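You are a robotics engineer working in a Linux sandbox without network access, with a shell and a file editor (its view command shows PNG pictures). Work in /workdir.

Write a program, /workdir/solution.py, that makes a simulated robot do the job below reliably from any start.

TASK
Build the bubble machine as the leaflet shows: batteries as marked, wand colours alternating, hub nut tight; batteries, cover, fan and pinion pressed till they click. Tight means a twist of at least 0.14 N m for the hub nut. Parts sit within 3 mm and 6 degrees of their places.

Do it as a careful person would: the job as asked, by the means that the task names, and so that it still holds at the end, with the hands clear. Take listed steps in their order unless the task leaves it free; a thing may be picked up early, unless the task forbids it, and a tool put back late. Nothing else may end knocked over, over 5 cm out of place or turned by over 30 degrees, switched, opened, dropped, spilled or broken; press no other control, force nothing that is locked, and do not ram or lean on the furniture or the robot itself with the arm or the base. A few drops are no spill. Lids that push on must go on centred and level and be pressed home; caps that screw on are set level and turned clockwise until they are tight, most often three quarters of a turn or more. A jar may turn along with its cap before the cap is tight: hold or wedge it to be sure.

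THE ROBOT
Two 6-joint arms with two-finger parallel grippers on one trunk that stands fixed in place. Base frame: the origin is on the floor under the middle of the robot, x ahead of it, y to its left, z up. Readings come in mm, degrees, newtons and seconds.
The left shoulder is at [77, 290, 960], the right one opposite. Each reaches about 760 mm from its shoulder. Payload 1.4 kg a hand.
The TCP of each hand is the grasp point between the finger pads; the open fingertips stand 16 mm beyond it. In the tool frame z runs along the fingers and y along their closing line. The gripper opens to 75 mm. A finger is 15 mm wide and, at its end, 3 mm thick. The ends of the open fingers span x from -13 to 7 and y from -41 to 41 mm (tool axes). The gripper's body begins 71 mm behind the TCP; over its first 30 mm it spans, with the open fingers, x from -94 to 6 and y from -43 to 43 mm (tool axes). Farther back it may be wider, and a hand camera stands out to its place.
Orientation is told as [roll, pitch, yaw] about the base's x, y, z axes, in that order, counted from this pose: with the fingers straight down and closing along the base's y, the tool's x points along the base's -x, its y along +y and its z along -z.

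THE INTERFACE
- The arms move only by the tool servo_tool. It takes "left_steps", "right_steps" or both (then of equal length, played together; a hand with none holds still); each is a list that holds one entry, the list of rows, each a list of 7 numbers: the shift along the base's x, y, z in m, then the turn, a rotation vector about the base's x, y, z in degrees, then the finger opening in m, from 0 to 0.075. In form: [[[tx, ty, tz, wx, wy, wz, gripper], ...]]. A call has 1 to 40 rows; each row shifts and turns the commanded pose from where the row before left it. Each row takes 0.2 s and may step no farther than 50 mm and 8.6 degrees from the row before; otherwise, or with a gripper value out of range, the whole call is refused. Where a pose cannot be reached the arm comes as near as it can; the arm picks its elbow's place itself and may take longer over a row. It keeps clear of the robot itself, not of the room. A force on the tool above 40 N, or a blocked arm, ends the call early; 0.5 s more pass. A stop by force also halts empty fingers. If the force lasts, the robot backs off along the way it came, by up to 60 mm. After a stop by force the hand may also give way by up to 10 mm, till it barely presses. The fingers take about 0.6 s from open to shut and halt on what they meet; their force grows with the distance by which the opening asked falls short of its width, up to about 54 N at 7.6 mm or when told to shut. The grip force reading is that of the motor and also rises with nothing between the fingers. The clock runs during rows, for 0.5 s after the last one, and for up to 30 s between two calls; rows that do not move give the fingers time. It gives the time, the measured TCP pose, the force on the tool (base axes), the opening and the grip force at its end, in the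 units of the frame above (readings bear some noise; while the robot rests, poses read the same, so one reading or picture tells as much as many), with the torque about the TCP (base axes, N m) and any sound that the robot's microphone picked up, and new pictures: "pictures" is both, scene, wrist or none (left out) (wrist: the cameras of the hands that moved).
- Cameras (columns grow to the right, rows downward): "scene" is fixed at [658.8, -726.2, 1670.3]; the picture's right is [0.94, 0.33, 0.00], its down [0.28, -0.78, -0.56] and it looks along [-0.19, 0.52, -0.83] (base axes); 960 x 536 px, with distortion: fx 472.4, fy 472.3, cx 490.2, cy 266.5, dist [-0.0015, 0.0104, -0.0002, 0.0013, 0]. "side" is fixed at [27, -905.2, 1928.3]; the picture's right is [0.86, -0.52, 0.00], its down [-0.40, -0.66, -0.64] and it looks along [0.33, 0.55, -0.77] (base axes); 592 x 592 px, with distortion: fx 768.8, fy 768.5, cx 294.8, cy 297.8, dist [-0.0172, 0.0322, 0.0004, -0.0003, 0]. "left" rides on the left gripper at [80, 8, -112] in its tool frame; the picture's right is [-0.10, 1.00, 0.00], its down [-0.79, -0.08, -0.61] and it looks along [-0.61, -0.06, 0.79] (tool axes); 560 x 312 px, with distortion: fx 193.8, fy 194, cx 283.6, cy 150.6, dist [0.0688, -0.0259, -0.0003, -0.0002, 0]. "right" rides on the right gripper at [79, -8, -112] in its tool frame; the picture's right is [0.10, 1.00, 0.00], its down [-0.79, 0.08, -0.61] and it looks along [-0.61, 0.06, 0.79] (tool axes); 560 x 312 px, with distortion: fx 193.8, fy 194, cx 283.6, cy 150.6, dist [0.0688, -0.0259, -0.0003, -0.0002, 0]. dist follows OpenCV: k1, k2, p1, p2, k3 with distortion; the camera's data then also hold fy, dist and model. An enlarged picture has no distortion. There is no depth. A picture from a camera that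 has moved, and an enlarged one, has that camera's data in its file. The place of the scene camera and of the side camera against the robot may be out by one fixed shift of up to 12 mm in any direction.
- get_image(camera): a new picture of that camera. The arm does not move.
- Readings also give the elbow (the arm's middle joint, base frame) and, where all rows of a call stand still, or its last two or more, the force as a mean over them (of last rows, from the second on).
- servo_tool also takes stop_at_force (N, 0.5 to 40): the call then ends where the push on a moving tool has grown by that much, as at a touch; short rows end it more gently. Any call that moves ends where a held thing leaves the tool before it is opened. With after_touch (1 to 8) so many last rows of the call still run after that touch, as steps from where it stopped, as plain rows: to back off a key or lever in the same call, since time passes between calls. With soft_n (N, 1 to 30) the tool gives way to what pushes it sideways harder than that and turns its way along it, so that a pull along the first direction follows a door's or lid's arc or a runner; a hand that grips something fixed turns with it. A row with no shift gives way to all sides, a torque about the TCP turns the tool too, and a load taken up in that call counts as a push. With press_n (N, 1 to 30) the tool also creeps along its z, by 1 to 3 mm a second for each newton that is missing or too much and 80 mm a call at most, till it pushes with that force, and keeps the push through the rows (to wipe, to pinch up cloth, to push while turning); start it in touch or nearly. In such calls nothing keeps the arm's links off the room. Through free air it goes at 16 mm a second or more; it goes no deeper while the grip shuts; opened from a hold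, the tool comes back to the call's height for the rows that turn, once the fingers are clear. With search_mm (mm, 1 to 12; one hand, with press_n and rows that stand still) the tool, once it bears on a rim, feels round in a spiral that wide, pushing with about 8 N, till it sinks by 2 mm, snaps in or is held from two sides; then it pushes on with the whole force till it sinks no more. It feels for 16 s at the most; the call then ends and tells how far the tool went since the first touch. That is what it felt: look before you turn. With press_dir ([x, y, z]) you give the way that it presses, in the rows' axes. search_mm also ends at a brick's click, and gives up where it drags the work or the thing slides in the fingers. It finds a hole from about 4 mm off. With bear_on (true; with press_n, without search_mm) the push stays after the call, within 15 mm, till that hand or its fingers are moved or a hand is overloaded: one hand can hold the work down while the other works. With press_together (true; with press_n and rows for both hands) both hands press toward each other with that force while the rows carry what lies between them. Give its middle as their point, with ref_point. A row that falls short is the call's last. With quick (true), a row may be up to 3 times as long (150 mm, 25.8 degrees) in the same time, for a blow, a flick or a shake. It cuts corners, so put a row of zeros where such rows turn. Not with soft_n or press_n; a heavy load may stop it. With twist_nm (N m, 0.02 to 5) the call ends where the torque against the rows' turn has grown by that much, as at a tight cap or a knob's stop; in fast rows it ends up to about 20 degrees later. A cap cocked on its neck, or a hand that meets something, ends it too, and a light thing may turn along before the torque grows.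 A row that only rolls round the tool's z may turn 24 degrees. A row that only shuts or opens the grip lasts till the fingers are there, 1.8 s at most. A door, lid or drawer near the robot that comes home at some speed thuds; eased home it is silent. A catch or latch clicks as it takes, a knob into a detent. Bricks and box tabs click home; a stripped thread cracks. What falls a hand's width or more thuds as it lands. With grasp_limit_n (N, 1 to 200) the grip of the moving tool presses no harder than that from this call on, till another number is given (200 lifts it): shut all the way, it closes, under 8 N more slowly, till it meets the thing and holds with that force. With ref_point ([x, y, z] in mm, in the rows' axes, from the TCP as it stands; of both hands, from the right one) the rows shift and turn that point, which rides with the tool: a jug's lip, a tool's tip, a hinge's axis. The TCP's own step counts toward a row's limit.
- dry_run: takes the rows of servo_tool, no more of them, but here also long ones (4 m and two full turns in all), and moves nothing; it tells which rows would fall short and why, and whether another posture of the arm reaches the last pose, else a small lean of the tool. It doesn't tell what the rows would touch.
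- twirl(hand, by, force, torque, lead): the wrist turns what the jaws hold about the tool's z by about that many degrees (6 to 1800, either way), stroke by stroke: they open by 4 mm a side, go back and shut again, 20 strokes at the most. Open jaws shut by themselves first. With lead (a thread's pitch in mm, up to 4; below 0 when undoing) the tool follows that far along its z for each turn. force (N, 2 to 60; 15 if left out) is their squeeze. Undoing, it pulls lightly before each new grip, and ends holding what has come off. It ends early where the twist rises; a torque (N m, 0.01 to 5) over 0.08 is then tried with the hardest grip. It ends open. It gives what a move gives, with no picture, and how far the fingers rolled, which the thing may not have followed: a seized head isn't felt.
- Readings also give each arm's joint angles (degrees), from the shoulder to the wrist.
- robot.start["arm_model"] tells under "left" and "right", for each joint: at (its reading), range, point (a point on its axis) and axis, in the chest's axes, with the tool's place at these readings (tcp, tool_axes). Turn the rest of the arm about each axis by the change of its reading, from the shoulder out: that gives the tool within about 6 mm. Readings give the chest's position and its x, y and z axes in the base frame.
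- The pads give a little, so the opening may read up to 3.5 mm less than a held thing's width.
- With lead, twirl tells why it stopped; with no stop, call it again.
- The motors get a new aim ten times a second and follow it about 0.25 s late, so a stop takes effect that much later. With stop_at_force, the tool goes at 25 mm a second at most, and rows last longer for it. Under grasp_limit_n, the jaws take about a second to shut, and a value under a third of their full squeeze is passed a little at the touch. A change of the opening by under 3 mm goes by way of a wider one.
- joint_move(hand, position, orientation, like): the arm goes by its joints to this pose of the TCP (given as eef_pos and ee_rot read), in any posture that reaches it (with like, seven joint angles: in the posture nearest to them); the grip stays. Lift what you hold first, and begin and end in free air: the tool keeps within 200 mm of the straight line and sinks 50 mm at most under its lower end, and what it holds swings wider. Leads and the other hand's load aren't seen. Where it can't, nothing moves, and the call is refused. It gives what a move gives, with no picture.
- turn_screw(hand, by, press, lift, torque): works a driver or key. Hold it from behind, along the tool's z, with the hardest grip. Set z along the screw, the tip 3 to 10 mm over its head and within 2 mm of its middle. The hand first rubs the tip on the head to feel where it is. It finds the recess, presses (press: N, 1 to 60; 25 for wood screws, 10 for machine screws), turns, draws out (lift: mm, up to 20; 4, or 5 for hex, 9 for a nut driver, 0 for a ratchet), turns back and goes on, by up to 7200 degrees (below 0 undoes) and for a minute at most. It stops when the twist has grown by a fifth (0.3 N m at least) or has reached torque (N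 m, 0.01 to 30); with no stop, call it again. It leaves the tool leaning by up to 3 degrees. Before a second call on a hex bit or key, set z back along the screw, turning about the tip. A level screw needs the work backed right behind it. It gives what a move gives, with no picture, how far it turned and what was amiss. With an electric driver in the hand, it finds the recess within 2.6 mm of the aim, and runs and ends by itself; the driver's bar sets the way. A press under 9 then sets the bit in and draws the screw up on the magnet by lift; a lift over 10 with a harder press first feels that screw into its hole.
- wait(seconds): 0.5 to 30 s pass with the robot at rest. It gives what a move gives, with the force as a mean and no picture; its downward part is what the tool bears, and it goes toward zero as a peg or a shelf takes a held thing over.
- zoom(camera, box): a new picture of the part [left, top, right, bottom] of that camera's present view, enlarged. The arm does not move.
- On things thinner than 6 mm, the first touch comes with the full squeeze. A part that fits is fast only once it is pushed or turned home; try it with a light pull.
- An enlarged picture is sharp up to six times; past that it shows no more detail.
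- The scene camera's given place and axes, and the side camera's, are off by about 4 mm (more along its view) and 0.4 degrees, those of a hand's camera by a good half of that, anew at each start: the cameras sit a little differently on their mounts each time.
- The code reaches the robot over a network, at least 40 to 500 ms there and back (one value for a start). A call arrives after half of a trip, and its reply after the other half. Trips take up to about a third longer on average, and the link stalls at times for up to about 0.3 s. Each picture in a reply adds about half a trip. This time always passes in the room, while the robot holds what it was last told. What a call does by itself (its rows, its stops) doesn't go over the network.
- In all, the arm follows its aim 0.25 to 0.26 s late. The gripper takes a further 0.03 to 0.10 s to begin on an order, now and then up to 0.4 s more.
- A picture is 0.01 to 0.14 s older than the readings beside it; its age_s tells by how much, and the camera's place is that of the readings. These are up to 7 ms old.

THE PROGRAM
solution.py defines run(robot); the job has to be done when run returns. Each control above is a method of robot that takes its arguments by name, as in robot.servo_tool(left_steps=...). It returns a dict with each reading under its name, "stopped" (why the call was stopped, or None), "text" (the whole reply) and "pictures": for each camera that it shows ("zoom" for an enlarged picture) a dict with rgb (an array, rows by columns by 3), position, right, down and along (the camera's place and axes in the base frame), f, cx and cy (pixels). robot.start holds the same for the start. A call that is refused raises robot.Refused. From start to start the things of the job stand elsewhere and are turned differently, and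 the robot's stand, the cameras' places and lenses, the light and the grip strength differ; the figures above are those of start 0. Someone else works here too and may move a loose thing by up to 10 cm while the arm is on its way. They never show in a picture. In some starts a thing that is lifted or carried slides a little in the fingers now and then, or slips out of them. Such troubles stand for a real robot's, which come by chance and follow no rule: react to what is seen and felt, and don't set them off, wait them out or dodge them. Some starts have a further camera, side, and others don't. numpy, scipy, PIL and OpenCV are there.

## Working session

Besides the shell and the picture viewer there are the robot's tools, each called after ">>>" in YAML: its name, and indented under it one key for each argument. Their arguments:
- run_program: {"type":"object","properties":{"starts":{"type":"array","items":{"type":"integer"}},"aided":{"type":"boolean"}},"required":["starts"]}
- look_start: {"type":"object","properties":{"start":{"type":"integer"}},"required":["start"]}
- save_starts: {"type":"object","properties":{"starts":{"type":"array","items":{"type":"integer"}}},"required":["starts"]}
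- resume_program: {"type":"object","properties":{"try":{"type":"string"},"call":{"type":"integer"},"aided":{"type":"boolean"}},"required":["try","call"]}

Start 0 reads:
t: 0.0
left_eef_pos: [310.6, 118.8, 986.8]
left_ee_rot: [-0.5, 0.1, -0.2]
left_ft_force: [-0.1, 0.5, 0.7]
left_moment: [-0.03, 0.02, -0.01]
left_width: 74.9
left_grip_force: 0.1
left_joint angles: [31.4, 16.1, 0.0, 84.6, 79.1, 89.5, 31.2]
left_elbow: [140.2, 251.0, 1214.0]
right_eef_pos: [257.9, -467.7, 960.4]
right_ee_rot: [-0.5, 0.1, -0.2]
right_ft_force: [0.0, 0.3, -0.5]
right_moment: [0.03, -0.01, -0.02]
right_width: 74.9
right_grip_force: 0.0
right_joint angles: [-34.5, 4.9, 0.0, 104.0, 71.0, 90.5, -34.4]
right_elbow: [95.0, -324.0, 1223.0]
chest position: [0.0, 0.1, 960.0]
chest axes: [[1.0, 0.0004, 0.0], [-0.0004, 1.0, 0.0], [0.0, 0.0, 1.0]]
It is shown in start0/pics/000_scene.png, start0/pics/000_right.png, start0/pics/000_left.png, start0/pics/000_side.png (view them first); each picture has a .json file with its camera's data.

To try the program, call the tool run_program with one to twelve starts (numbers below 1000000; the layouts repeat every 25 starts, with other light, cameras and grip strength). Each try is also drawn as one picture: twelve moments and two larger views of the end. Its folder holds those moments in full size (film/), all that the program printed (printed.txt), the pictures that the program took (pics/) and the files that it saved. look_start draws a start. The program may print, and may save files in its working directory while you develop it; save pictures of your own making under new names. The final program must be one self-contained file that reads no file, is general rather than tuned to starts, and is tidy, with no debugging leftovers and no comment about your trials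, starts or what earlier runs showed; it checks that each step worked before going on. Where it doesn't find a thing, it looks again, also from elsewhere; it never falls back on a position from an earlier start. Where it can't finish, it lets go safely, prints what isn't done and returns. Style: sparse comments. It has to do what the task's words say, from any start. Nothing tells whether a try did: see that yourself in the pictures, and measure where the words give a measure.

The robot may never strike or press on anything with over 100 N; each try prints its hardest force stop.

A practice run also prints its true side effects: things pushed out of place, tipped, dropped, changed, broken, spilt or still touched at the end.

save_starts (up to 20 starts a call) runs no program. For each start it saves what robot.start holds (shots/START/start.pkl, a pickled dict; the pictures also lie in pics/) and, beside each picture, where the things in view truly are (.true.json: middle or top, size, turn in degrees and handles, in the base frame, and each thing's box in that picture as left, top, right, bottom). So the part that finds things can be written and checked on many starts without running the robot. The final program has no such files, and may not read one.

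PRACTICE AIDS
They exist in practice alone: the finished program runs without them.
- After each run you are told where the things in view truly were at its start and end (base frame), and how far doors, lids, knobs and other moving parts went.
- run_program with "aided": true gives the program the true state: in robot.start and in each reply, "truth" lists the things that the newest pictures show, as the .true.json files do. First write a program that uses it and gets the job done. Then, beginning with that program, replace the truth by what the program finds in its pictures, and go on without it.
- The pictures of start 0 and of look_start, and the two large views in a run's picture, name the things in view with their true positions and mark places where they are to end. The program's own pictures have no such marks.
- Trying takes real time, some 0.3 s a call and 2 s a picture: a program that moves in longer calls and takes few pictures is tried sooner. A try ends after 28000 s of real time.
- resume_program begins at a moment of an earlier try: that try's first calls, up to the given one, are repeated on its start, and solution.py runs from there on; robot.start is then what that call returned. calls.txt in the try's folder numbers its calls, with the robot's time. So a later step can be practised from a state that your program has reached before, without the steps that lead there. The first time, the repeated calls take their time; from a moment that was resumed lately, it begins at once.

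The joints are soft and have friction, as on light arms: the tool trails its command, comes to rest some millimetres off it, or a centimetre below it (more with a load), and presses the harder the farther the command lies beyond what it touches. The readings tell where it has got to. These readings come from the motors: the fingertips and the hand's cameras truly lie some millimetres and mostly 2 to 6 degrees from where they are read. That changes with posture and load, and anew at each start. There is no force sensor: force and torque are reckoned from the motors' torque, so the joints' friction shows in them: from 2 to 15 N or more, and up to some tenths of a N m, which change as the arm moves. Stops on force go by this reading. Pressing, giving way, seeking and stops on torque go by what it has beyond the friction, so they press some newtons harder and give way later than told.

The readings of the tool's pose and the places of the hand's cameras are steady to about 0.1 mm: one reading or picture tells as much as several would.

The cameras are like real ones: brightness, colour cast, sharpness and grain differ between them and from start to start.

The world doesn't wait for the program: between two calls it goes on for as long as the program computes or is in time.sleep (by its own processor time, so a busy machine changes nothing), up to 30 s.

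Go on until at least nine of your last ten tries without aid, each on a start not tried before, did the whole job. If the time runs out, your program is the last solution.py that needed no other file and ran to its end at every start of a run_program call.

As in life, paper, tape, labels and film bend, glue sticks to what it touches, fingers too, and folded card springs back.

```bash
cd /workdir; ls -laR . | head -50; cat start0/pics/*.json; nproc; free -g; python3 -V
```

```text
.:
total 16
drwxr-xr-x  4 agent agent 4096 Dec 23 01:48 .
drwxr-xr-x 22 root  root  4096 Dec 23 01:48 ..
drwxr-xr-x  2 agent agent 4096 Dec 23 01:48 pics
drwxr-xr-x  3 agent agent 4096 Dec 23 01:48 start0

./pics:
total 8
drwxr-xr-x 2 agent agent 4096 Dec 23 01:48 .
drwxr-xr-x 4 agent agent 4096 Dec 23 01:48 ..

./start0:
total 12
drwxr-xr-x 3 agent agent 4096 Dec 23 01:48 .
drwxr-xr-x 4 agent agent 4096 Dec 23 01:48 ..
drwxr-xr-x 2 agent agent 4096 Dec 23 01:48 pics

./start0/pics:
total 1848
drwxr-xr-x 2 agent agent   4096 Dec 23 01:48 .
drwxr-xr-x 3 agent agent   4096 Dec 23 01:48 ..
-rw-r--r-- 1 agent agent    278 Jan  1  1970 000_left.json
-rw-r--r-- 1 agent agent 242398 Jan  1  1970 000_left.png
-rw-r--r-- 1 agent agent    278 Jan  1  1970 000_right.json
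-rw-r--r-- 1 agent agent 273626 Jan  1  1970 000_right.png
-rw-r--r-- 1 agent agent    275 Jan  1  1970 000_scene.json
-rw-r--r-- 1 agent agent 866932 Jan  1  1970 000_scene.png
-rw-r--r-- 1 agent agent    273 Jan  1  1970 000_side.json
-rw-r--r-- 1 agent agent 476377 Jan  1  1970 000_side.png
{"position": [232.8, 128.3, 1098.2], "right": [0.1002, 0.9949, -0.0084], "down": [0.7883, -0.0742, 0.6108], "along": [0.6071, -0.0678, -0.7917], "f": 193.8, "cx": 283.6, "cy": 150.6, "fy": 194.0, "dist": [0.0688, -0.0259, -0.0003, -0.0002, 0], "model": "radial", "age_s": 0.037}{"position": [177.7, -473.9, 1073.2], "right": [-0.0946, 0.9955, -0.0078], "down": [0.7891, 0.0798, 0.6091], "along": [0.6069, 0.0515, -0.7931], "f": 193.8, "cx": 283.6, "cy": 150.6, "fy": 194.0, "dist": [0.0688, -0.0259, -0.0003, -0.0002, 0], "model": "radial", "age_s": 0.015}{"position": [658.8, -726.2, 1670.3], "right": [0.9428, 0.3333, 0.0], "down": [0.2769, -0.7833, -0.5565], "along": [-0.1855, 0.5247, -0.8308], "f": 472.4, "cx": 490.2, "cy": 266.5, "fy": 472.3, "dist": [-0.0015, 0.0104, -0.0002, 0.0013, 0], "model": "radial", "age_s": 0.038}{"position": [27.0, -905.2, 1928.3], "right": [0.8571, -0.5152, 0.0], "down": [-0.3962, -0.6591, -0.6393], "along": [0.3293, 0.5479, -0.769], "f": 768.8, "cx": 294.8, "cy": 297.8, "fy": 768.5, "dist": [-0.0172, 0.0322, 0.0004, -0.0003, 0], "model": "radial", "age_s": 0.02}2
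               total        used        free      shared  buff/cache   available
Mem:               3           0           3           0           0           3
Swap:              0           0           0
Python 3.13.15
```

View /workdir/start0/pics/000_scene.png

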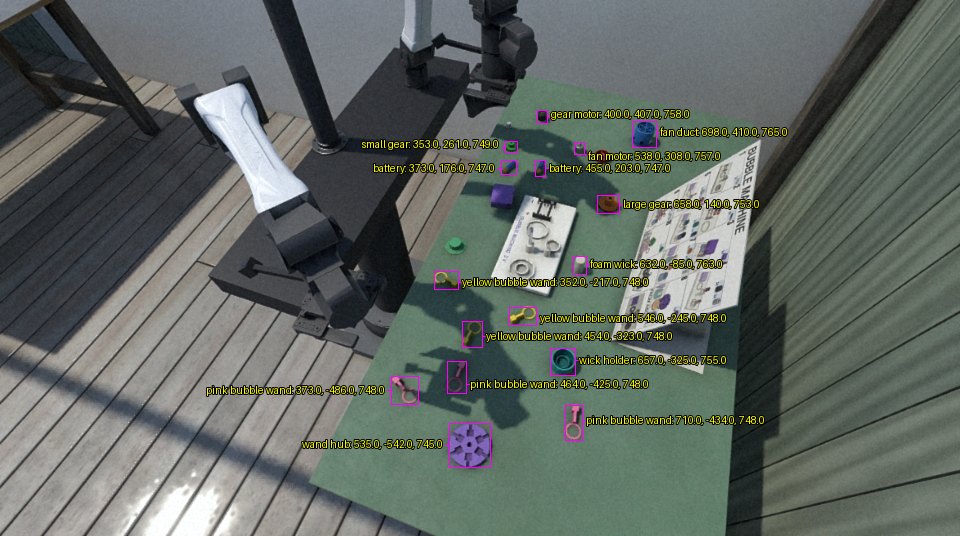

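View /workdir/start0/pics/000_right.png

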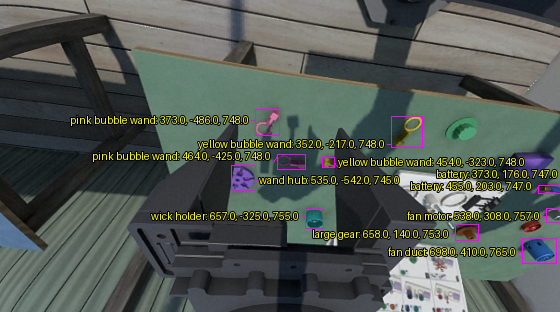

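View /workdir/start0/pics/000_left.png

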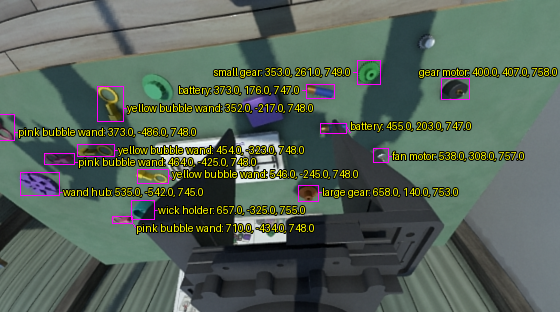

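View /workdir/start0/pics/000_side.png

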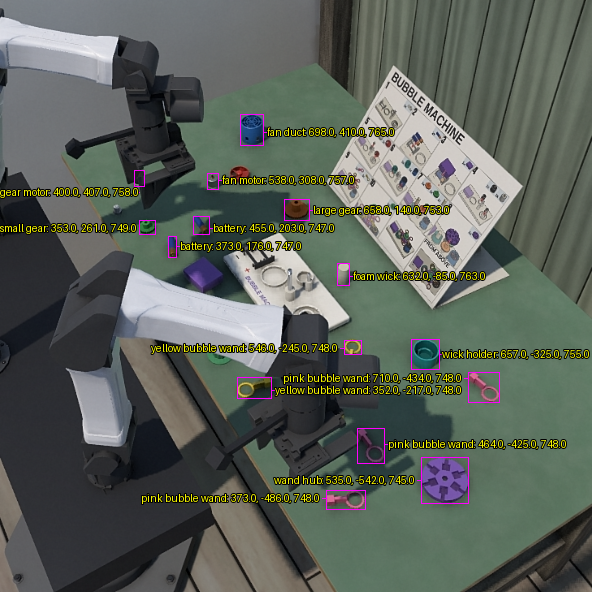

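>>> save_starts:
  starts: [0,1,2,3,4,5,6,7,8,9,10,11,12,13,14,15,16,17,18,19]

```text
shots/0: start.pkl, pics/000_scene.true.json, pics/000_right.true.json, pics/000_left.true.json, pics/000_side.true.json
shots/1: start.pkl, pics/000_scene.true.json, pics/000_right.true.json, pics/000_left.true.json, pics/000_side.true.json
shots/2: start.pkl, pics/000_scene.true.json, pics/000_right.true.json, pics/000_left.true.json, pics/000_side.true.json
shots/3: start.pkl, pics/000_scene.true.json, pics/000_right.true.json, pics/000_left.true.json, pics/000_side.true.json
shots/4: start.pkl, pics/000_scene.true.json, pics/000_right.true.json, pics/000_left.true.json, pics/000_side.true.json
shots/5: start.pkl, pics/000_scene.true.json, pics/000_right.true.json, pics/000_left.true.json, pics/000_side.true.json
shots/6: start.pkl, pics/000_scene.true.json, pics/000_right.true.json, pics/000_left.true.json, pics/000_side.true.json
shots/7: start.pkl, pics/000_scene.true.json, pics/000_right.true.json, pics/000_left.true.json, pics/000_side.true.json
shots/8: start.pkl, pics/000_scene.true.json, pics/000_right.true.json, pics/000_left.true.json, pics/000_side.true.json
shots/9: start.pkl, pics/000_scene.true.json, pics/000_right.true.json, pics/000_left.true.json, pics/000_side.true.json
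shots/10: start.pkl, pics/000_scene.true.json, pics/000_right.true.json, pics/000_left.true.json, pics/000_side.true.json
shots/11: start.pkl, pics/000_scene.true.json, pics/000_right.true.json, pics/000_left.true.json, pics/000_side.true.json
shots/12: start.pkl, pics/000_scene.true.json, pics/000_right.true.json, pics/000_left.true.json, pics/000_side.true.json
shots/13: start.pkl, pics/000_scene.true.json, pics/000_right.true.json, pics/000_left.true.json, pics/000_side.true.json
shots/14: start.pkl, pics/000_scene.true.json, pics/000_right.true.json, pics/000_left.true.json, pics/000_side.true.json
shots/15: start.pkl, pics/000_scene.true.json, pics/000_right.true.json, pics/000_left.true.json, pics/000_side.true.json
shots/16: start.pkl, pics/000_scene.true.json, pics/000_right.true.json, pics/000_left.true.json, pics/000_side.true.json
shots/17: start.pkl, pics/000_scene.true.json, pics/000_right.true.json, pics/000_left.true.json, pics/000_side.true.json
shots/18: start.pkl, pics/000_scene.true.json, pics/000_right.true.json, pics/000_left.true.json, pics/000_side.true.json
shots/19: start.pkl, pics/000_scene.true.json, pics/000_right.true.json, pics/000_left.true.json, pics/000_side.true.json
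```

```bash
cd /workdir; ls shots/0 shots/0/pics; cat shots/0/pics/000_scene.true.json; echo; python3 -c "
import pickle
s=pickle.load(open('shots/0/start.pkl','rb'))
for k,v in s.items():
    if k=='pictures':
        for c,p in v.items(): print(c,{a:(b.shape if hasattr(b,'shape') else b) for a,b in p.items()})
    else: print(k,v)
"; pip list 2>/dev/null
```

```text
shots/0:
pics
start.pkl

shots/0/pics:
000_left.json
000_left.png
000_left.true.json
000_right.json
000_right.png
000_right.true.json
000_scene.json
000_scene.png
000_scene.true.json
000_side.json
000_side.png
000_side.true.json
{"time_s": 0.0, "things": [{"name": "fan motor", "centre": [538.0, 308.0, 757.0], "size": [24.0, 24.0, 34.0], "yaw": 26.0, "tilt": 0, "foot_top_z": [740.0, 774.0], "box": [574, 142, 584, 154]}, {"name": "gear motor", "centre": [400.0, 407.0, 758.0], "size": [28.0, 28.0, 36.0], "yaw": -33.0, "tilt": 0, "foot_top_z": [740.0, 776.0], "box": [537, 110, 547, 123]}, {"name": "fan duct", "centre": [698.0, 410.0, 765.0], "size": [53.0, 53.0, 50.0], "yaw": 31.0, "tilt": 0, "foot_top_z": [740.0, 790.0], "box": [632, 121, 656, 147]}, {"name": "small gear", "centre": [353.0, 261.0, 749.0], "size": [33.0, 33.0, 18.0], "yaw": -116.0, "tilt": 0, "foot_top_z": [740.0, 758.0], "box": [505, 141, 517, 152]}, {"name": "large gear", "centre": [658.0, 140.0, 753.0], "size": [51.0, 51.0, 26.0], "yaw": 170.0, "tilt": 0, "foot_top_z": [740.0, 766.0], "box": [597, 195, 619, 213]}, {"name": "wick holder", "centre": [657.0, -325.0, 755.0], "size": [48.0, 48.0, 30.0], "yaw": -137.0, "tilt": 0, "foot_top_z": [740.0, 770.0], "box": [550, 348, 575, 375]}, {"name": "foam wick", "centre": [632.0, -85.0, 763.0], "size": [22.0, 22.0, 46.0], "yaw": -7.0, "tilt": 0, "foot_top_z": [740.0, 786.0], "box": [573, 256, 586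, 274]}, {"name": "wand hub", "centre": [535.0, -542.0, 745.0], "size": [77.0, 78.0, 10.0], "yaw": 106.0, "tilt": 0, "foot_top_z": [740.0, 750.0], "box": [449, 423, 490, 467]}, {"name": "yellow bubble wand", "centre": [352.0, -217.0, 748.0], "size": [62.0, 32.0, 16.0], "yaw": 166.0, "tilt": 0, "foot_top_z": [740.0, 756.0], "box": [434, 271, 458, 289]}, {"name": "pink bubble wand", "centre": [464.0, -425.0, 748.0], "size": [62.0, 32.0, 16.0], "yaw": -90.0, "tilt": 0, "foot_top_z": [740.0, 756.0], "box": [447, 361, 466, 393]}, {"name": "yellow bubble wand", "centre": [546.0, -245.0, 748.0], "size": [62.0, 32.0, 16.0], "yaw": 48.0, "tilt": 0, "foot_top_z": [740.0, 756.0], "box": [509, 307, 536, 325]}, {"name": "pink bubble wand", "centre": [373.0, -486.0, 748.0], "size": [62.0, 32.0, 16.0], "yaw": -25.0, "tilt": 0, "foot_top_z": [740.0, 756.0], "box": [391, 376, 418, 404]}, {"name": "yellow bubble wand", "centre": [454.0, -323.0, 748.0], "size": [62.0, 32.0, 16.0], "yaw": 82.0, "tilt": 0, "foot_top_z": [740.0, 756.0], "box": [462, 321, 482, 347]}, {"name": "pink bubble wand", "centre": [710.0, -434.0, 748.0], "size": [62.0, 32.0, 16.0], "yaw": -80.0, "tilt": 0, "foot_top_z": [740.0, 756.0], "box": [565, 405, 582, 440]}, {"name": "battery", "centre": [455.0, 203.0, 747.0], "size": [50.0, 14.0, 14.0], "yaw": -90.0, "tilt": 27, "foot_top_z": [737.0, 757.0], "box": [535, 160, 545, 176]}, {"name": "battery", "centre": [373.0, 176.0, 747.0], "size": [50.0, 14.0, 14.0], "yaw": -111.0, "tilt": 27, "foot_top_z": [737.0, 757.0], "box": [501, 160, 516, 174]}]}
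stopped None
text t: 0.0
left_eef_pos: [310.6, 118.8, 986.8]
left_ee_rot: [-0.5, 0.1, -0.2]
left_ft_force: [-0.1, 0.5, 0.7]
left_moment: [-0.03, 0.02, -0.01]
left_width: 74.9
left_grip_force: 0.1
left_joint angles: [31.4, 16.1, 0.0, 84.6, 79.1, 89.5, 31.2]
left_elbow: [140.2, 251.0, 1214.0]
right_eef_pos: [257.9, -467.7, 960.4]
right_ee_rot: [-0.5, 0.1, -0.2]
right_ft_force: [0.0, 0.3, -0.5]
right_moment: [0.03, -0.01, -0.02]
right_width: 74.9
right_grip_force: 0.0
right_joint angles: [-34.5, 4.9, 0.0, 104.0, 71.0, 90.5, -34.4]
right_elbow: [95.0, -324.0, 1223.0]
chest position: [0.0, 0.1, 960.0]
chest axes: [[1.0, 0.0004, 0.0], [-0.0004, 1.0, 0.0], [0.0, 0.0, 1.0]]
t 0.0
left_eef_pos [310.6, 118.8, 986.8]
left_ee_rot [-0.5, 0.1, -0.2]
left_ft_force [-0.1, 0.5, 0.7]
left_moment [-0.03, 0.02, -0.01]
left_width 74.9
left_grip_force 0.1
left_joint angles [31.4, 16.1, 0.0, 84.6, 79.1, 89.5, 31.2]
left_elbow [140.2, 251.0, 1214.0]
right_eef_pos [257.9, -467.7, 960.4]
right_ee_rot [-0.5, 0.1, -0.2]
right_ft_force [0.0, 0.3, -0.5]
right_moment [0.03, -0.01, -0.02]
right_width 74.9
right_grip_force 0.0
right_joint angles [-34.5, 4.9, 0.0, 104.0, 71.0, 90.5, -34.4]
right_elbow [95.0, -324.0, 1223.0]
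chest position [0.0, 0.1, 960.0]
chest axes [[1.0, 0.0004, 0.0], [-0.0004, 1.0, 0.0], [0.0, 0.0, 1.0]]
scene {'position': (3,), 'right': (3,), 'down': (3,), 'along': (3,), 'f': 472.4, 'cx': 490.2, 'cy': 266.5, 'fy': 472.3, 'dist': (5,), 'model': 'radial', 'age_s': 0.038, 'rgb': (536, 960, 3)}
right {'position': (3,), 'right': (3,), 'down': (3,), 'along': (3,), 'f': 193.8, 'cx': 283.6, 'cy': 150.6, 'fy': 194.0, 'dist': (5,), 'model': 'radial', 'age_s': 0.015, 'rgb': (312, 560, 3)}
left {'position': (3,), 'right': (3,), 'down': (3,), 'along': (3,), 'f': 193.8, 'cx': 283.6, 'cy': 150.6, 'fy': 194.0, 'dist': (5,), 'model': 'radial', 'age_s': 0.037, 'rgb': (312, 560, 3)}
side {'position': (3,), 'right': (3,), 'down': (3,), 'along': (3,), 'f': 768.8, 'cx': 294.8, 'cy': 297.8, 'fy': 768.5, 'dist': (5,), 'model': 'radial', 'age_s': 0.02, 'rgb': (592, 592, 3)}
arm_model {'left': {'at': [31.39, 16.12, 0.0, 84.58, 79.09, 89.53, 31.22], 'range': [[-148.0, 173.0], [-88.0, 118.0], [0.0, 0.0], [2.0, 175.0], [-88.0, 88.0], [2.0, 178.0], [-118.0, 118.0]], 'point': [[60.0, 300.0, -40.9], [77.1, 289.6, 0.0], [77.1, 289.6, 0.0], [139.6, 251.4, 253.6], [354.6, 120.2, 267.1], [388.6, 99.5, 193.2], [354.9, 119.7, 157.8]], 'axis': [[0.0, 0.0, -1.0], [0.5209, 0.8536, 0.0], [0.0, 0.0, 0.0], [0.5209, 0.8536, 0.0], [0.5209, 0.8536, 0.0], [0.8536, -0.5209, 0.0037], [0.0011, 0.0089, 1.0]], 'slides': [False, False, False, False, False, False, False], 'tcp': [310.7, 118.7, 26.8], 'tool_axes': [[-1.0, 0.0031, 0.0011], [0.0031, 1.0, -0.0089], [-0.0011, -0.0089, -1.0]]}, 'right': {'at': [-34.53, 4.86, 0.0, 103.97, 70.98, 90.48, -34.35], 'range': [[-148.0, 173.0], [-88.0, 118.0], [0.0, 0.0], [2.0, 175.0], [-88.0, 88.0], [2.0, 178.0], [-118.0, 118.0]], 'point': [[60.0, -300.0, -40.9], [76.5, -311.3, 0.0], [76.5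, -311.3, 0.0], [94.9, -324.0, 263.0], [301.9, -466.4, 240.7], [334.6, -489.0, 166.9], [302.0, -466.9, 131.4]], 'axis': [[0.0, 0.0, 1.0], [0.5669, 0.8238, 0.0], [0.0, 0.0, 0.0], [0.5669, 0.8238, 0.0], [0.5669, 0.8238, 0.0], [-0.8238, 0.5669, -0.0032], [-0.0021, -0.0087, -1.0]], 'slides': [False, False, False, False, False, False, False], 'tcp': [257.7, -467.9, 0.5], 'tool_axes': [[-1.0, 0.0032, 0.002], [0.0032, 1.0, -0.0087], [-0.0021, -0.0087, -1.0]]}}
```

```bash
cd /workdir; python3 -c "import cv2,scipy,numpy,PIL;print(cv2.__version__,scipy.__version__,numpy.__version__,PIL.__version__)"; python3 -c "import torch" ; python3 -c "import matplotlib"; python3 -c "import numba"; which gcc g++ cc clang; lscpu | head -30
cat > solution.py <<'E'
import numpy as np, cv2, json
def run(robot):
    print(json.dumps(robot.start.get('truth')))
    for cam,box in [('side',[330,60,530,310]),('side',[340,70,440,170]),('side',[420,110,520,210]),('side',[330,130,430,230]),('side',[400,170,500,270]),('side',[350,200,450,300]),('side',[225,235,355,345]),('scene',[470,185,610,300]),('scene',[610,140,770,380])]:
        r=robot.zoom(camera=cam,box=box)
        print(r['text'], {k:(v.shape if k=='rgb' else v) for k,v in r['pictures']['zoom'].items()})
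E
```

```text
4.12.0 1.16.1 2.3.5 12.3.0Traceback (most recent call last):
  File "<string>", line 1, in <module>
    import torch
ModuleNotFoundError: No module named 'torch'
Traceback (most recent call last):
  File "<string>", line 1, in <module>
    import matplotlib
ModuleNotFoundError: No module named 'matplotlib'
Traceback (most recent call last):
  File "<string>", line 1, in <module>
    import numba
ModuleNotFoundError: No module named 'numba'
which: no gcc in (/usr/local/sbin:/usr/local/bin:/usr/sbin:/usr/bin:/sbin:/bin)
which: no g++ in (/usr/local/sbin:/usr/local/bin:/usr/sbin:/usr/bin:/sbin:/bin)
which: no cc in (/usr/local/sbin:/usr/local/bin:/usr/sbin:/usr/bin:/sbin:/bin)
which: no clang in (/usr/local/sbin:/usr/local/bin:/usr/sbin:/usr/bin:/sbin:/bin)
bash: lscpu: command not found
```

>>> run_program:
  starts: [0]
  aided: true

```text
start 0: the program ran to its end; ended at 6 s after 9 calls; force stops 0; side effects: none; picture: runs/002_start0/film.png
truly, at the start (base frame, mm): fan motor middle [538.0, 308.0, 757.0], turned 26.0 degrees; gear motor middle [400.0, 407.0, 758.0], turned -33.0 degrees; fan duct middle [698.0, 410.0, 765.0], turned 31.0 degrees; small gear middle [353.0, 261.0, 749.0], turned -116.0 degrees; large gear middle [658.0, 140.0, 753.0], turned 170.0 degrees; wick holder middle [657.0, -325.0, 755.0], turned -137.0 degrees; foam wick middle [632.0, -85.0, 763.0], turned -7.0 degrees; wand hub middle [535.0, -542.0, 745.0], turned 106.0 degrees; yellow bubble wand middle [352.0, -217.0, 748.0], turned 166.0 degrees; pink bubble wand middle [464.0, -425.0, 748.0], turned -90.0 degrees; yellow bubble wand middle [546.0, -245.0, 748.0], turned 48.0 degrees; pink bubble wand middle [373.0, -486.0, 748.0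], turned -25.0 degrees; yellow bubble wand middle [454.0, -323.0, 748.0], turned 82.0 degrees; pink bubble wand middle [710.0, -434.0, 748.0], turned -80.0 degrees; battery middle [455.0, 203.0, 747.0], turned -90.0 degrees; battery middle [373.0, 176.0, 747.0], turned -111.0 degrees
truly, at the end (base frame, mm): fan motor middle [538.0, 308.0, 757.0], turned 26.0 degrees; gear motor middle [400.0, 407.0, 758.0], turned -33.0 degrees; fan duct middle [698.0, 410.0, 765.0], turned 31.0 degrees; small gear middle [353.0, 261.0, 749.0], turned -116.0 degrees; large gear middle [658.0, 140.0, 753.0], turned 170.0 degrees; wick holder middle [657.0, -325.0, 755.0], turned -137.0 degrees; foam wick middle [632.0, -85.0, 763.0], turned -7.0 degrees; wand hub middle [535.0, -542.0, 745.0], turned 106.0 degrees; yellow bubble wand middle [352.0, -217.0, 748.0], turned 166.0 degrees; pink bubble wand middle [464.0, -425.0, 748.0], turned -90.0 degrees; yellow bubble wand middle [546.0, -245.0, 748.0], turned 48.0 degrees; pink bubble wand middle [373.0, -486.0, 748.0], turned -25.0 degrees; yellow bubble wand middle [454.0, -323.0, 748.0], turned 82.0 degrees; pink bubble wand middle [710.0, -434.0, 748.0], turned -80.0 degrees; battery middle [455.0, 203.0, 747.0], turned -90.0 degrees; battery middle [373.0, 176.0, 747.0], turned -111.0 degrees
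f': 1815.0, 'cx': -24.1, 'cy': 563.1, 'age_s': 0.025, 'rgb': (592, 592, 3)}
5.90 times; it has an f, cx and cy of its own {'position': array([  27. , -905.2, 1928.3]), 'right': array([ 0.8571, -0.5152,  0.    ]), 'down': array([-0.3962, -0.6591, -0.6393]), 'along': array([ 0.3293,  0.5479, -0.769 ]), 'f': 4533.2, 'cx': -266.6, 'cy': 1346.5, 'age_s': 0.044, 'rgb': (592, 592, 3)}
5.90 times; it has an f, cx and cy of its own {'position': array([  27. , -905.2, 1928.3]), 'right': array([ 0.8571, -0.5152,  0.    ]), 'down': array([-0.3962, -0.6591, -0.6393]), 'along': array([ 0.3293,  0.5479, -0.769 ]), 'f': 4533.2, 'cx': -738.9, 'cy': 1110.5, 'age_s': 0.031, 'rgb': (592, 592, 3)}
5.91 times; it has an f, cx and cy of its own {'position': array([  27. , -905.2, 1928.3]), 'right': array([ 0.8571, -0.5152,  0.    ]), 'down': array([-0.3962, -0.6591, -0.6393]), 'along': array([ 0.3293,  0.5479, -0.769 ]), 'f': 4540.5, 'cx': -207.9, 'cy': 992.6, 'age_s': 0.041, 'rgb': (592, 592, 3)}
5.90 times; it has an f, cx and cy of its own {'position': array([  27. , -905.2, 1928.3]), 'right': array([ 0.8571, -0.5152,  0.    ]), 'down': array([-0.3962, -0.6591, -0.6393]), 'along': array([ 0.3293,  0.5479, -0.769 ]), 'f': 4536.8, 'cx': -621.4, 'cy': 755.8, 'age_s': 0.051, 'rgb': (592, 592, 3)}
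5.91 times; it has an f, cx and cy of its own {'position': array([  27. , -905.2, 1928.3]), 'right': array([ 0.8571, -0.5152,  0.    ]), 'down': array([-0.3962, -0.6591, -0.6393]), 'along': array([ 0.3293,  0.5479, -0.769 ]), 'f': 4544.2, 'cx': -326.7, 'cy': 579.0, 'age_s': 0.037, 'rgb': (592, 592, 3)}
4.55 times; it has an f, cx and cy of its own {'position': array([  27. , -905.2, 1928.3]), 'right': array([ 0.8571, -0.5152,  0.    ]), 'down': array([-0.3962, -0.6591, -0.6393]), 'along': array([ 0.3293,  0.5479, -0.769 ]), 'f': 3500.6, 'cx': 317.8, 'cy': 331.5, 'age_s': 0.024, 'rgb': (592, 592, 3)}
4.68 times; it has an f, cx and cy of its own {'position': array([ 658.8, -726.2, 1670.3]), 'right': array([0.9428, 0.3333, 0.    ]), 'down': array([ 0.2769, -0.7833, -0.5565]), 'along': array([-0.1855,  0.5247, -0.8308]), 'f': 2208.5, 'cx': 247.4, 'cy': 380.9, 'age_s': 0.019, 'rgb': (538, 960, 3)}
2.24 times; it has an f, cx and cy of its own {'position': array([ 658.8, -726.2, 1670.3]), 'right': array([0.9428, 0.3333, 0.    ]), 'down': array([ 0.2769, -0.7833, -0.5565]), 'along': array([-0.1855,  0.5247, -0.8308]), 'f': 1058.7, 'cx': 33.3, 'cy': 283.3, 'age_s': 0.026, 'rgb': (538, 960, 3)}
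```

```bash
cd /workdir; ls -R runs/002_start0; cat runs/002_start0/calls.txt; head -c 1500 runs/002_start0/printed.txt
```

```text
runs/002_start0:
calls.txt
film
film.png
pics
printed.txt
solution.py

runs/002_start0/film:
00_0s.png
01_0s.png
02_0s.png
03_5s.png
04_5s.png
05_5s.png
06_5s.png
07_5s.png
08_5s.png
09_6s.png
10_6s.png
11_6s.png

runs/002_start0/pics:
000_left.json
000_left.png
000_right.json
000_right.png
000_scene.json
000_scene.png
000_side.json
000_side.png
001_zoom.json
001_zoom.png
002_zoom.json
002_zoom.png
003_zoom.json
003_zoom.png
004_zoom.json
004_zoom.png
005_zoom.json
005_zoom.png
006_zoom.json
006_zoom.png
007_zoom.json
007_zoom.png
008_zoom.json
008_zoom.png
009_zoom.json
009_zoom.png
1 0.3 s zoom
2 0.9 s zoom
3 1.6 s zoom
4 2.2 s zoom
5 2.9 s zoom
6 3.5 s zoom
7 4.2 s zoom
8 4.8 s zoom
9 5.5 s zoom
[{"name": "fan motor", "centre": [538.0, 308.0, 757.0], "size": [24.0, 24.0, 34.0], "yaw": 26.0, "tilt": 0, "foot_top_z": [740.0, 774.0]}, {"name": "gear motor", "centre": [400.0, 407.0, 758.0], "size": [28.0, 28.0, 36.0], "yaw": -33.0, "tilt": 0, "foot_top_z": [740.0, 776.0]}, {"name": "fan duct", "centre": [698.0, 410.0, 765.0], "size": [53.0, 53.0, 50.0], "yaw": 31.0, "tilt": 0, "foot_top_z": [740.0, 790.0]}, {"name": "small gear", "centre": [353.0, 261.0, 749.0], "size": [33.0, 33.0, 18.0], "yaw": -116.0, "tilt": 0, "foot_top_z": [740.0, 758.0]}, {"name": "large gear", "centre": [658.0, 140.0, 753.0], "size": [51.0, 51.0, 26.0], "yaw": 170.0, "tilt": 0, "foot_top_z": [740.0, 766.0]}, {"name": "wick holder", "centre": [657.0, -325.0, 755.0], "size": [48.0, 48.0, 30.0], "yaw": -137.0, "tilt": 0, "foot_top_z": [740.0, 770.0]}, {"name": "foam wick", "centre": [632.0, -85.0, 763.0], "size": [22.0, 22.0, 46.0], "yaw": -7.0, "tilt": 0, "foot_top_z":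 [740.0, 786.0]}, {"name": "wand hub", "centre": [535.0, -542.0, 745.0], "size": [77.0, 78.0, 10.0], "yaw": 106.0, "tilt": 0, "foot_top_z": [740.0, 750.0]}, {"name": "yellow bubble wand", "centre": [352.0, -217.0, 748.0], "size": [62.0, 32.0, 16.0], "yaw": 166.0, "tilt": 0, "foot_top_z": [740.0, 756.0]}, {"name": "pink bubble wand", "centre": [464.0, -425.0, 748.0], "size": [62.0, 32.0, 16.0], "yaw": -90.0, "tilt": 0, "foot_top_z": [740.0, 756.0]}, {"name": "yellow bubble wand", "centre": [546.0, -245.0, 748.0], "size": [62.0, 32.0, 1
```

View /workdir/runs/002_start0/film.png

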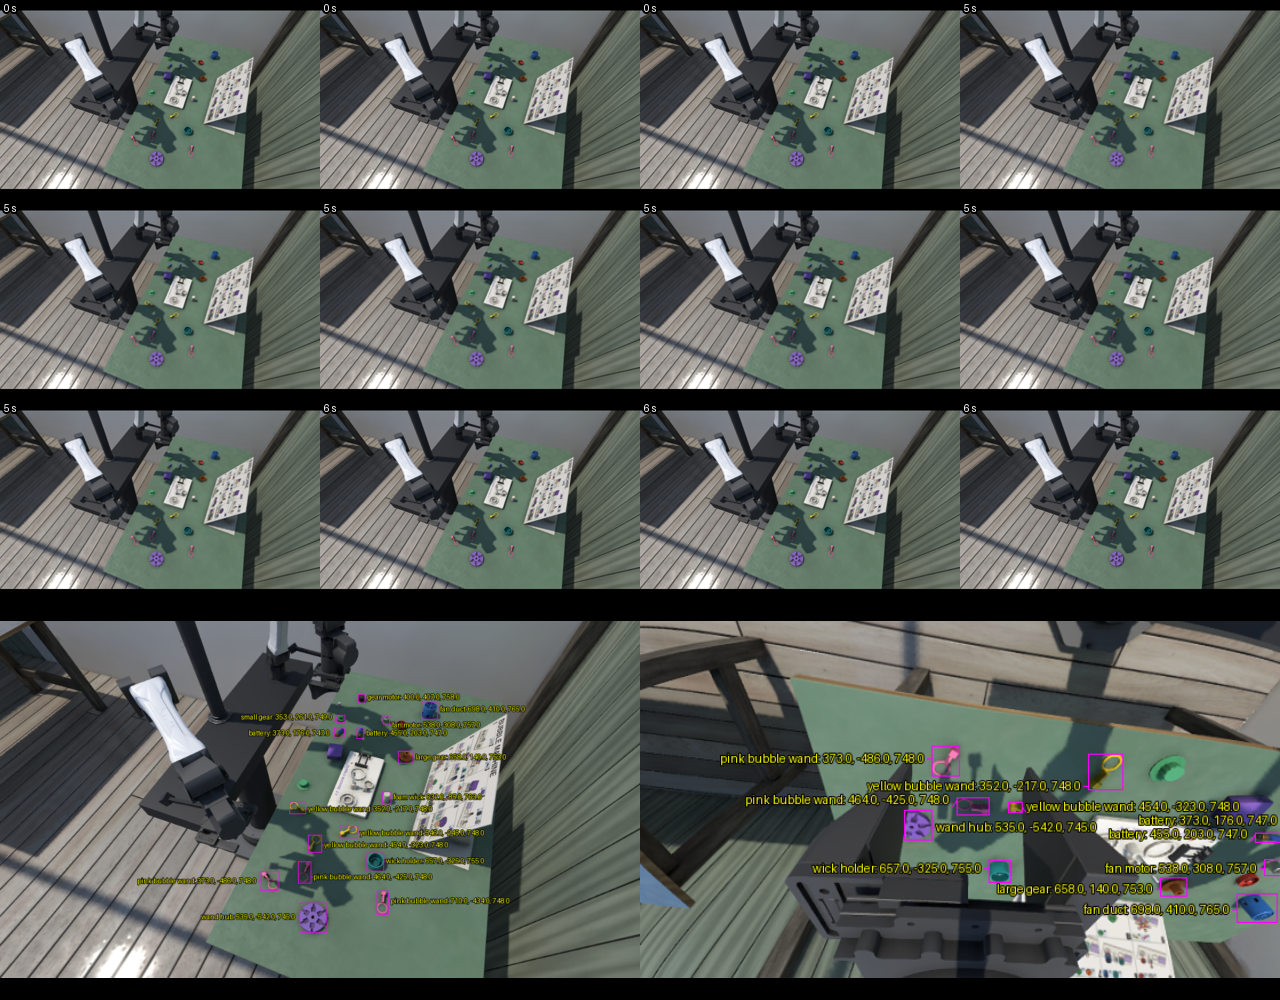

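View /workdir/runs/002_start0/pics/001_zoom.png

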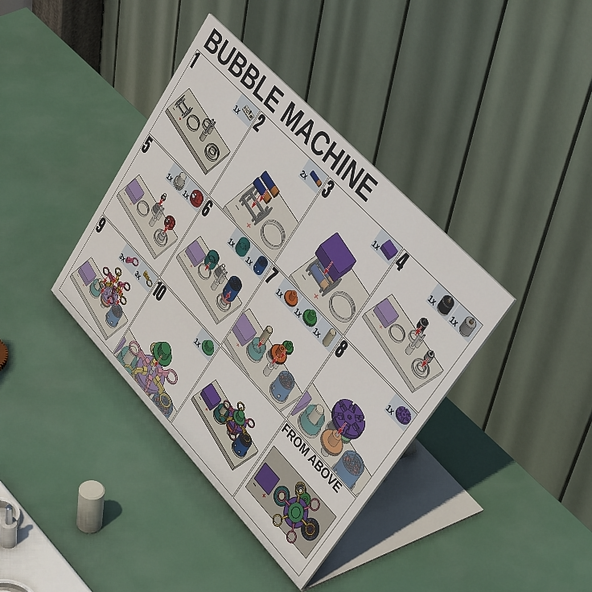

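View /workdir/runs/002_start0/pics/007_zoom.png

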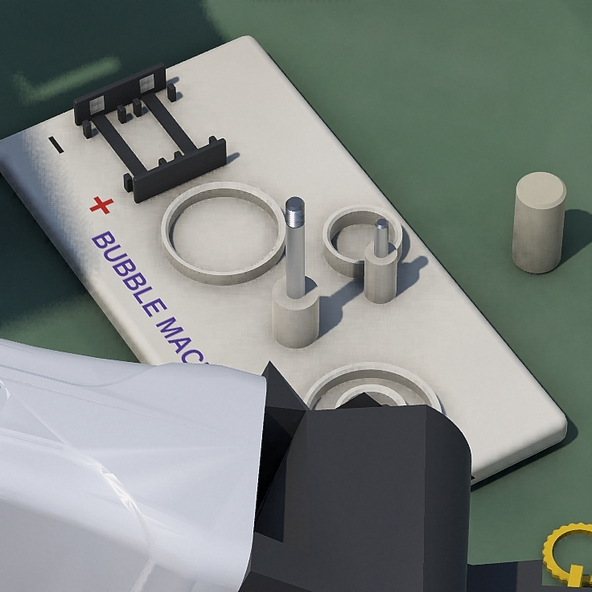

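View /workdir/runs/002_start0/pics/008_zoom.png

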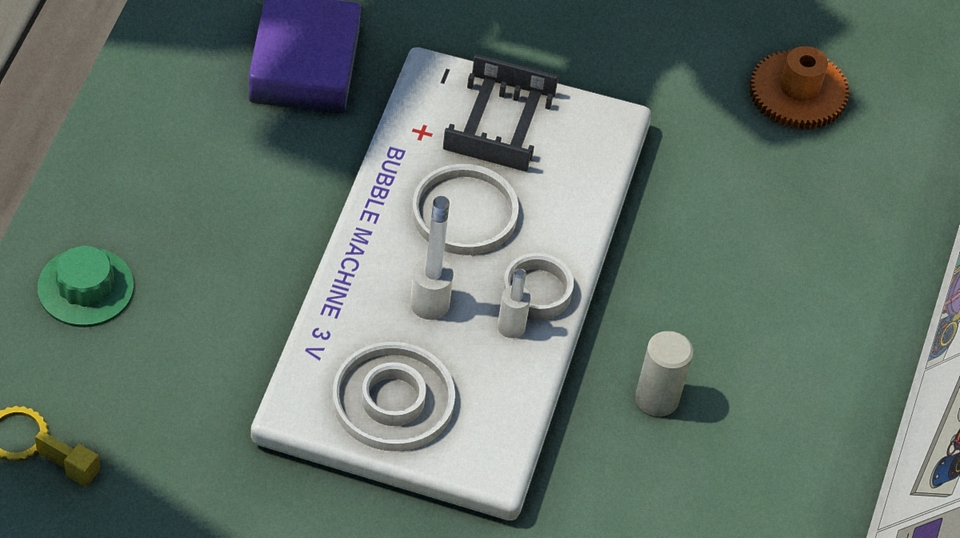

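```bash
cd /workdir; mkdir -p tmp; cat > tmp/leaf.py <<'E'
import cv2, json, numpy as np
d='runs/002_start0/pics/'
j=json.load(open(d+'001_zoom.json')); print(j)
src=np.float32([[209,14],[515,299],[304,590],[51,291]])
n=(src-[j['cx'],j['cy']])/j['f']
W,H=1800,1400
Hn=cv2.getPerspectiveTransform(np.float32([[0,0],[W,0],[W,H],[0,H]]),np.float32(n))
out=None
for i in range(1,7):
    j=json.load(open(d+'%03d_zoom.json'%i)); im=cv2.imread(d+'%03d_zoom.png'%i)
    K=np.array([[j['f'],0,j['cx']],[0,j['f'],j['cy']],[0,0,1]])
    w=cv2.warpPerspective(im,K@Hn,(W,H),flags=cv2.WARP_INVERSE_MAP|cv2.INTER_CUBIC)
    m=cv2.warpPerspective(np.ones(im.shape[:2],np.uint8),K@Hn,(W,H),flags=cv2.WARP_INVERSE_MAP|cv2.INTER_NEAREST)
    m=cv2.erode(m,np.ones((9,9)))
    if out is None: out=w
    else: out[m>0]=w[m>0]
cv2.imwrite('tmp/leaf.png',out)
E
python3 tmp/leaf.py
```

```text
{'position': [27.0, -905.2, 1928.3], 'right': [0.8571, -0.5152, 0.0], 'down': [-0.3962, -0.6591, -0.6393], 'along': [0.3293, 0.5479, -0.769], 'f': 1815.0, 'cx': -24.1, 'cy': 563.1, 'age_s': 0.025}
```

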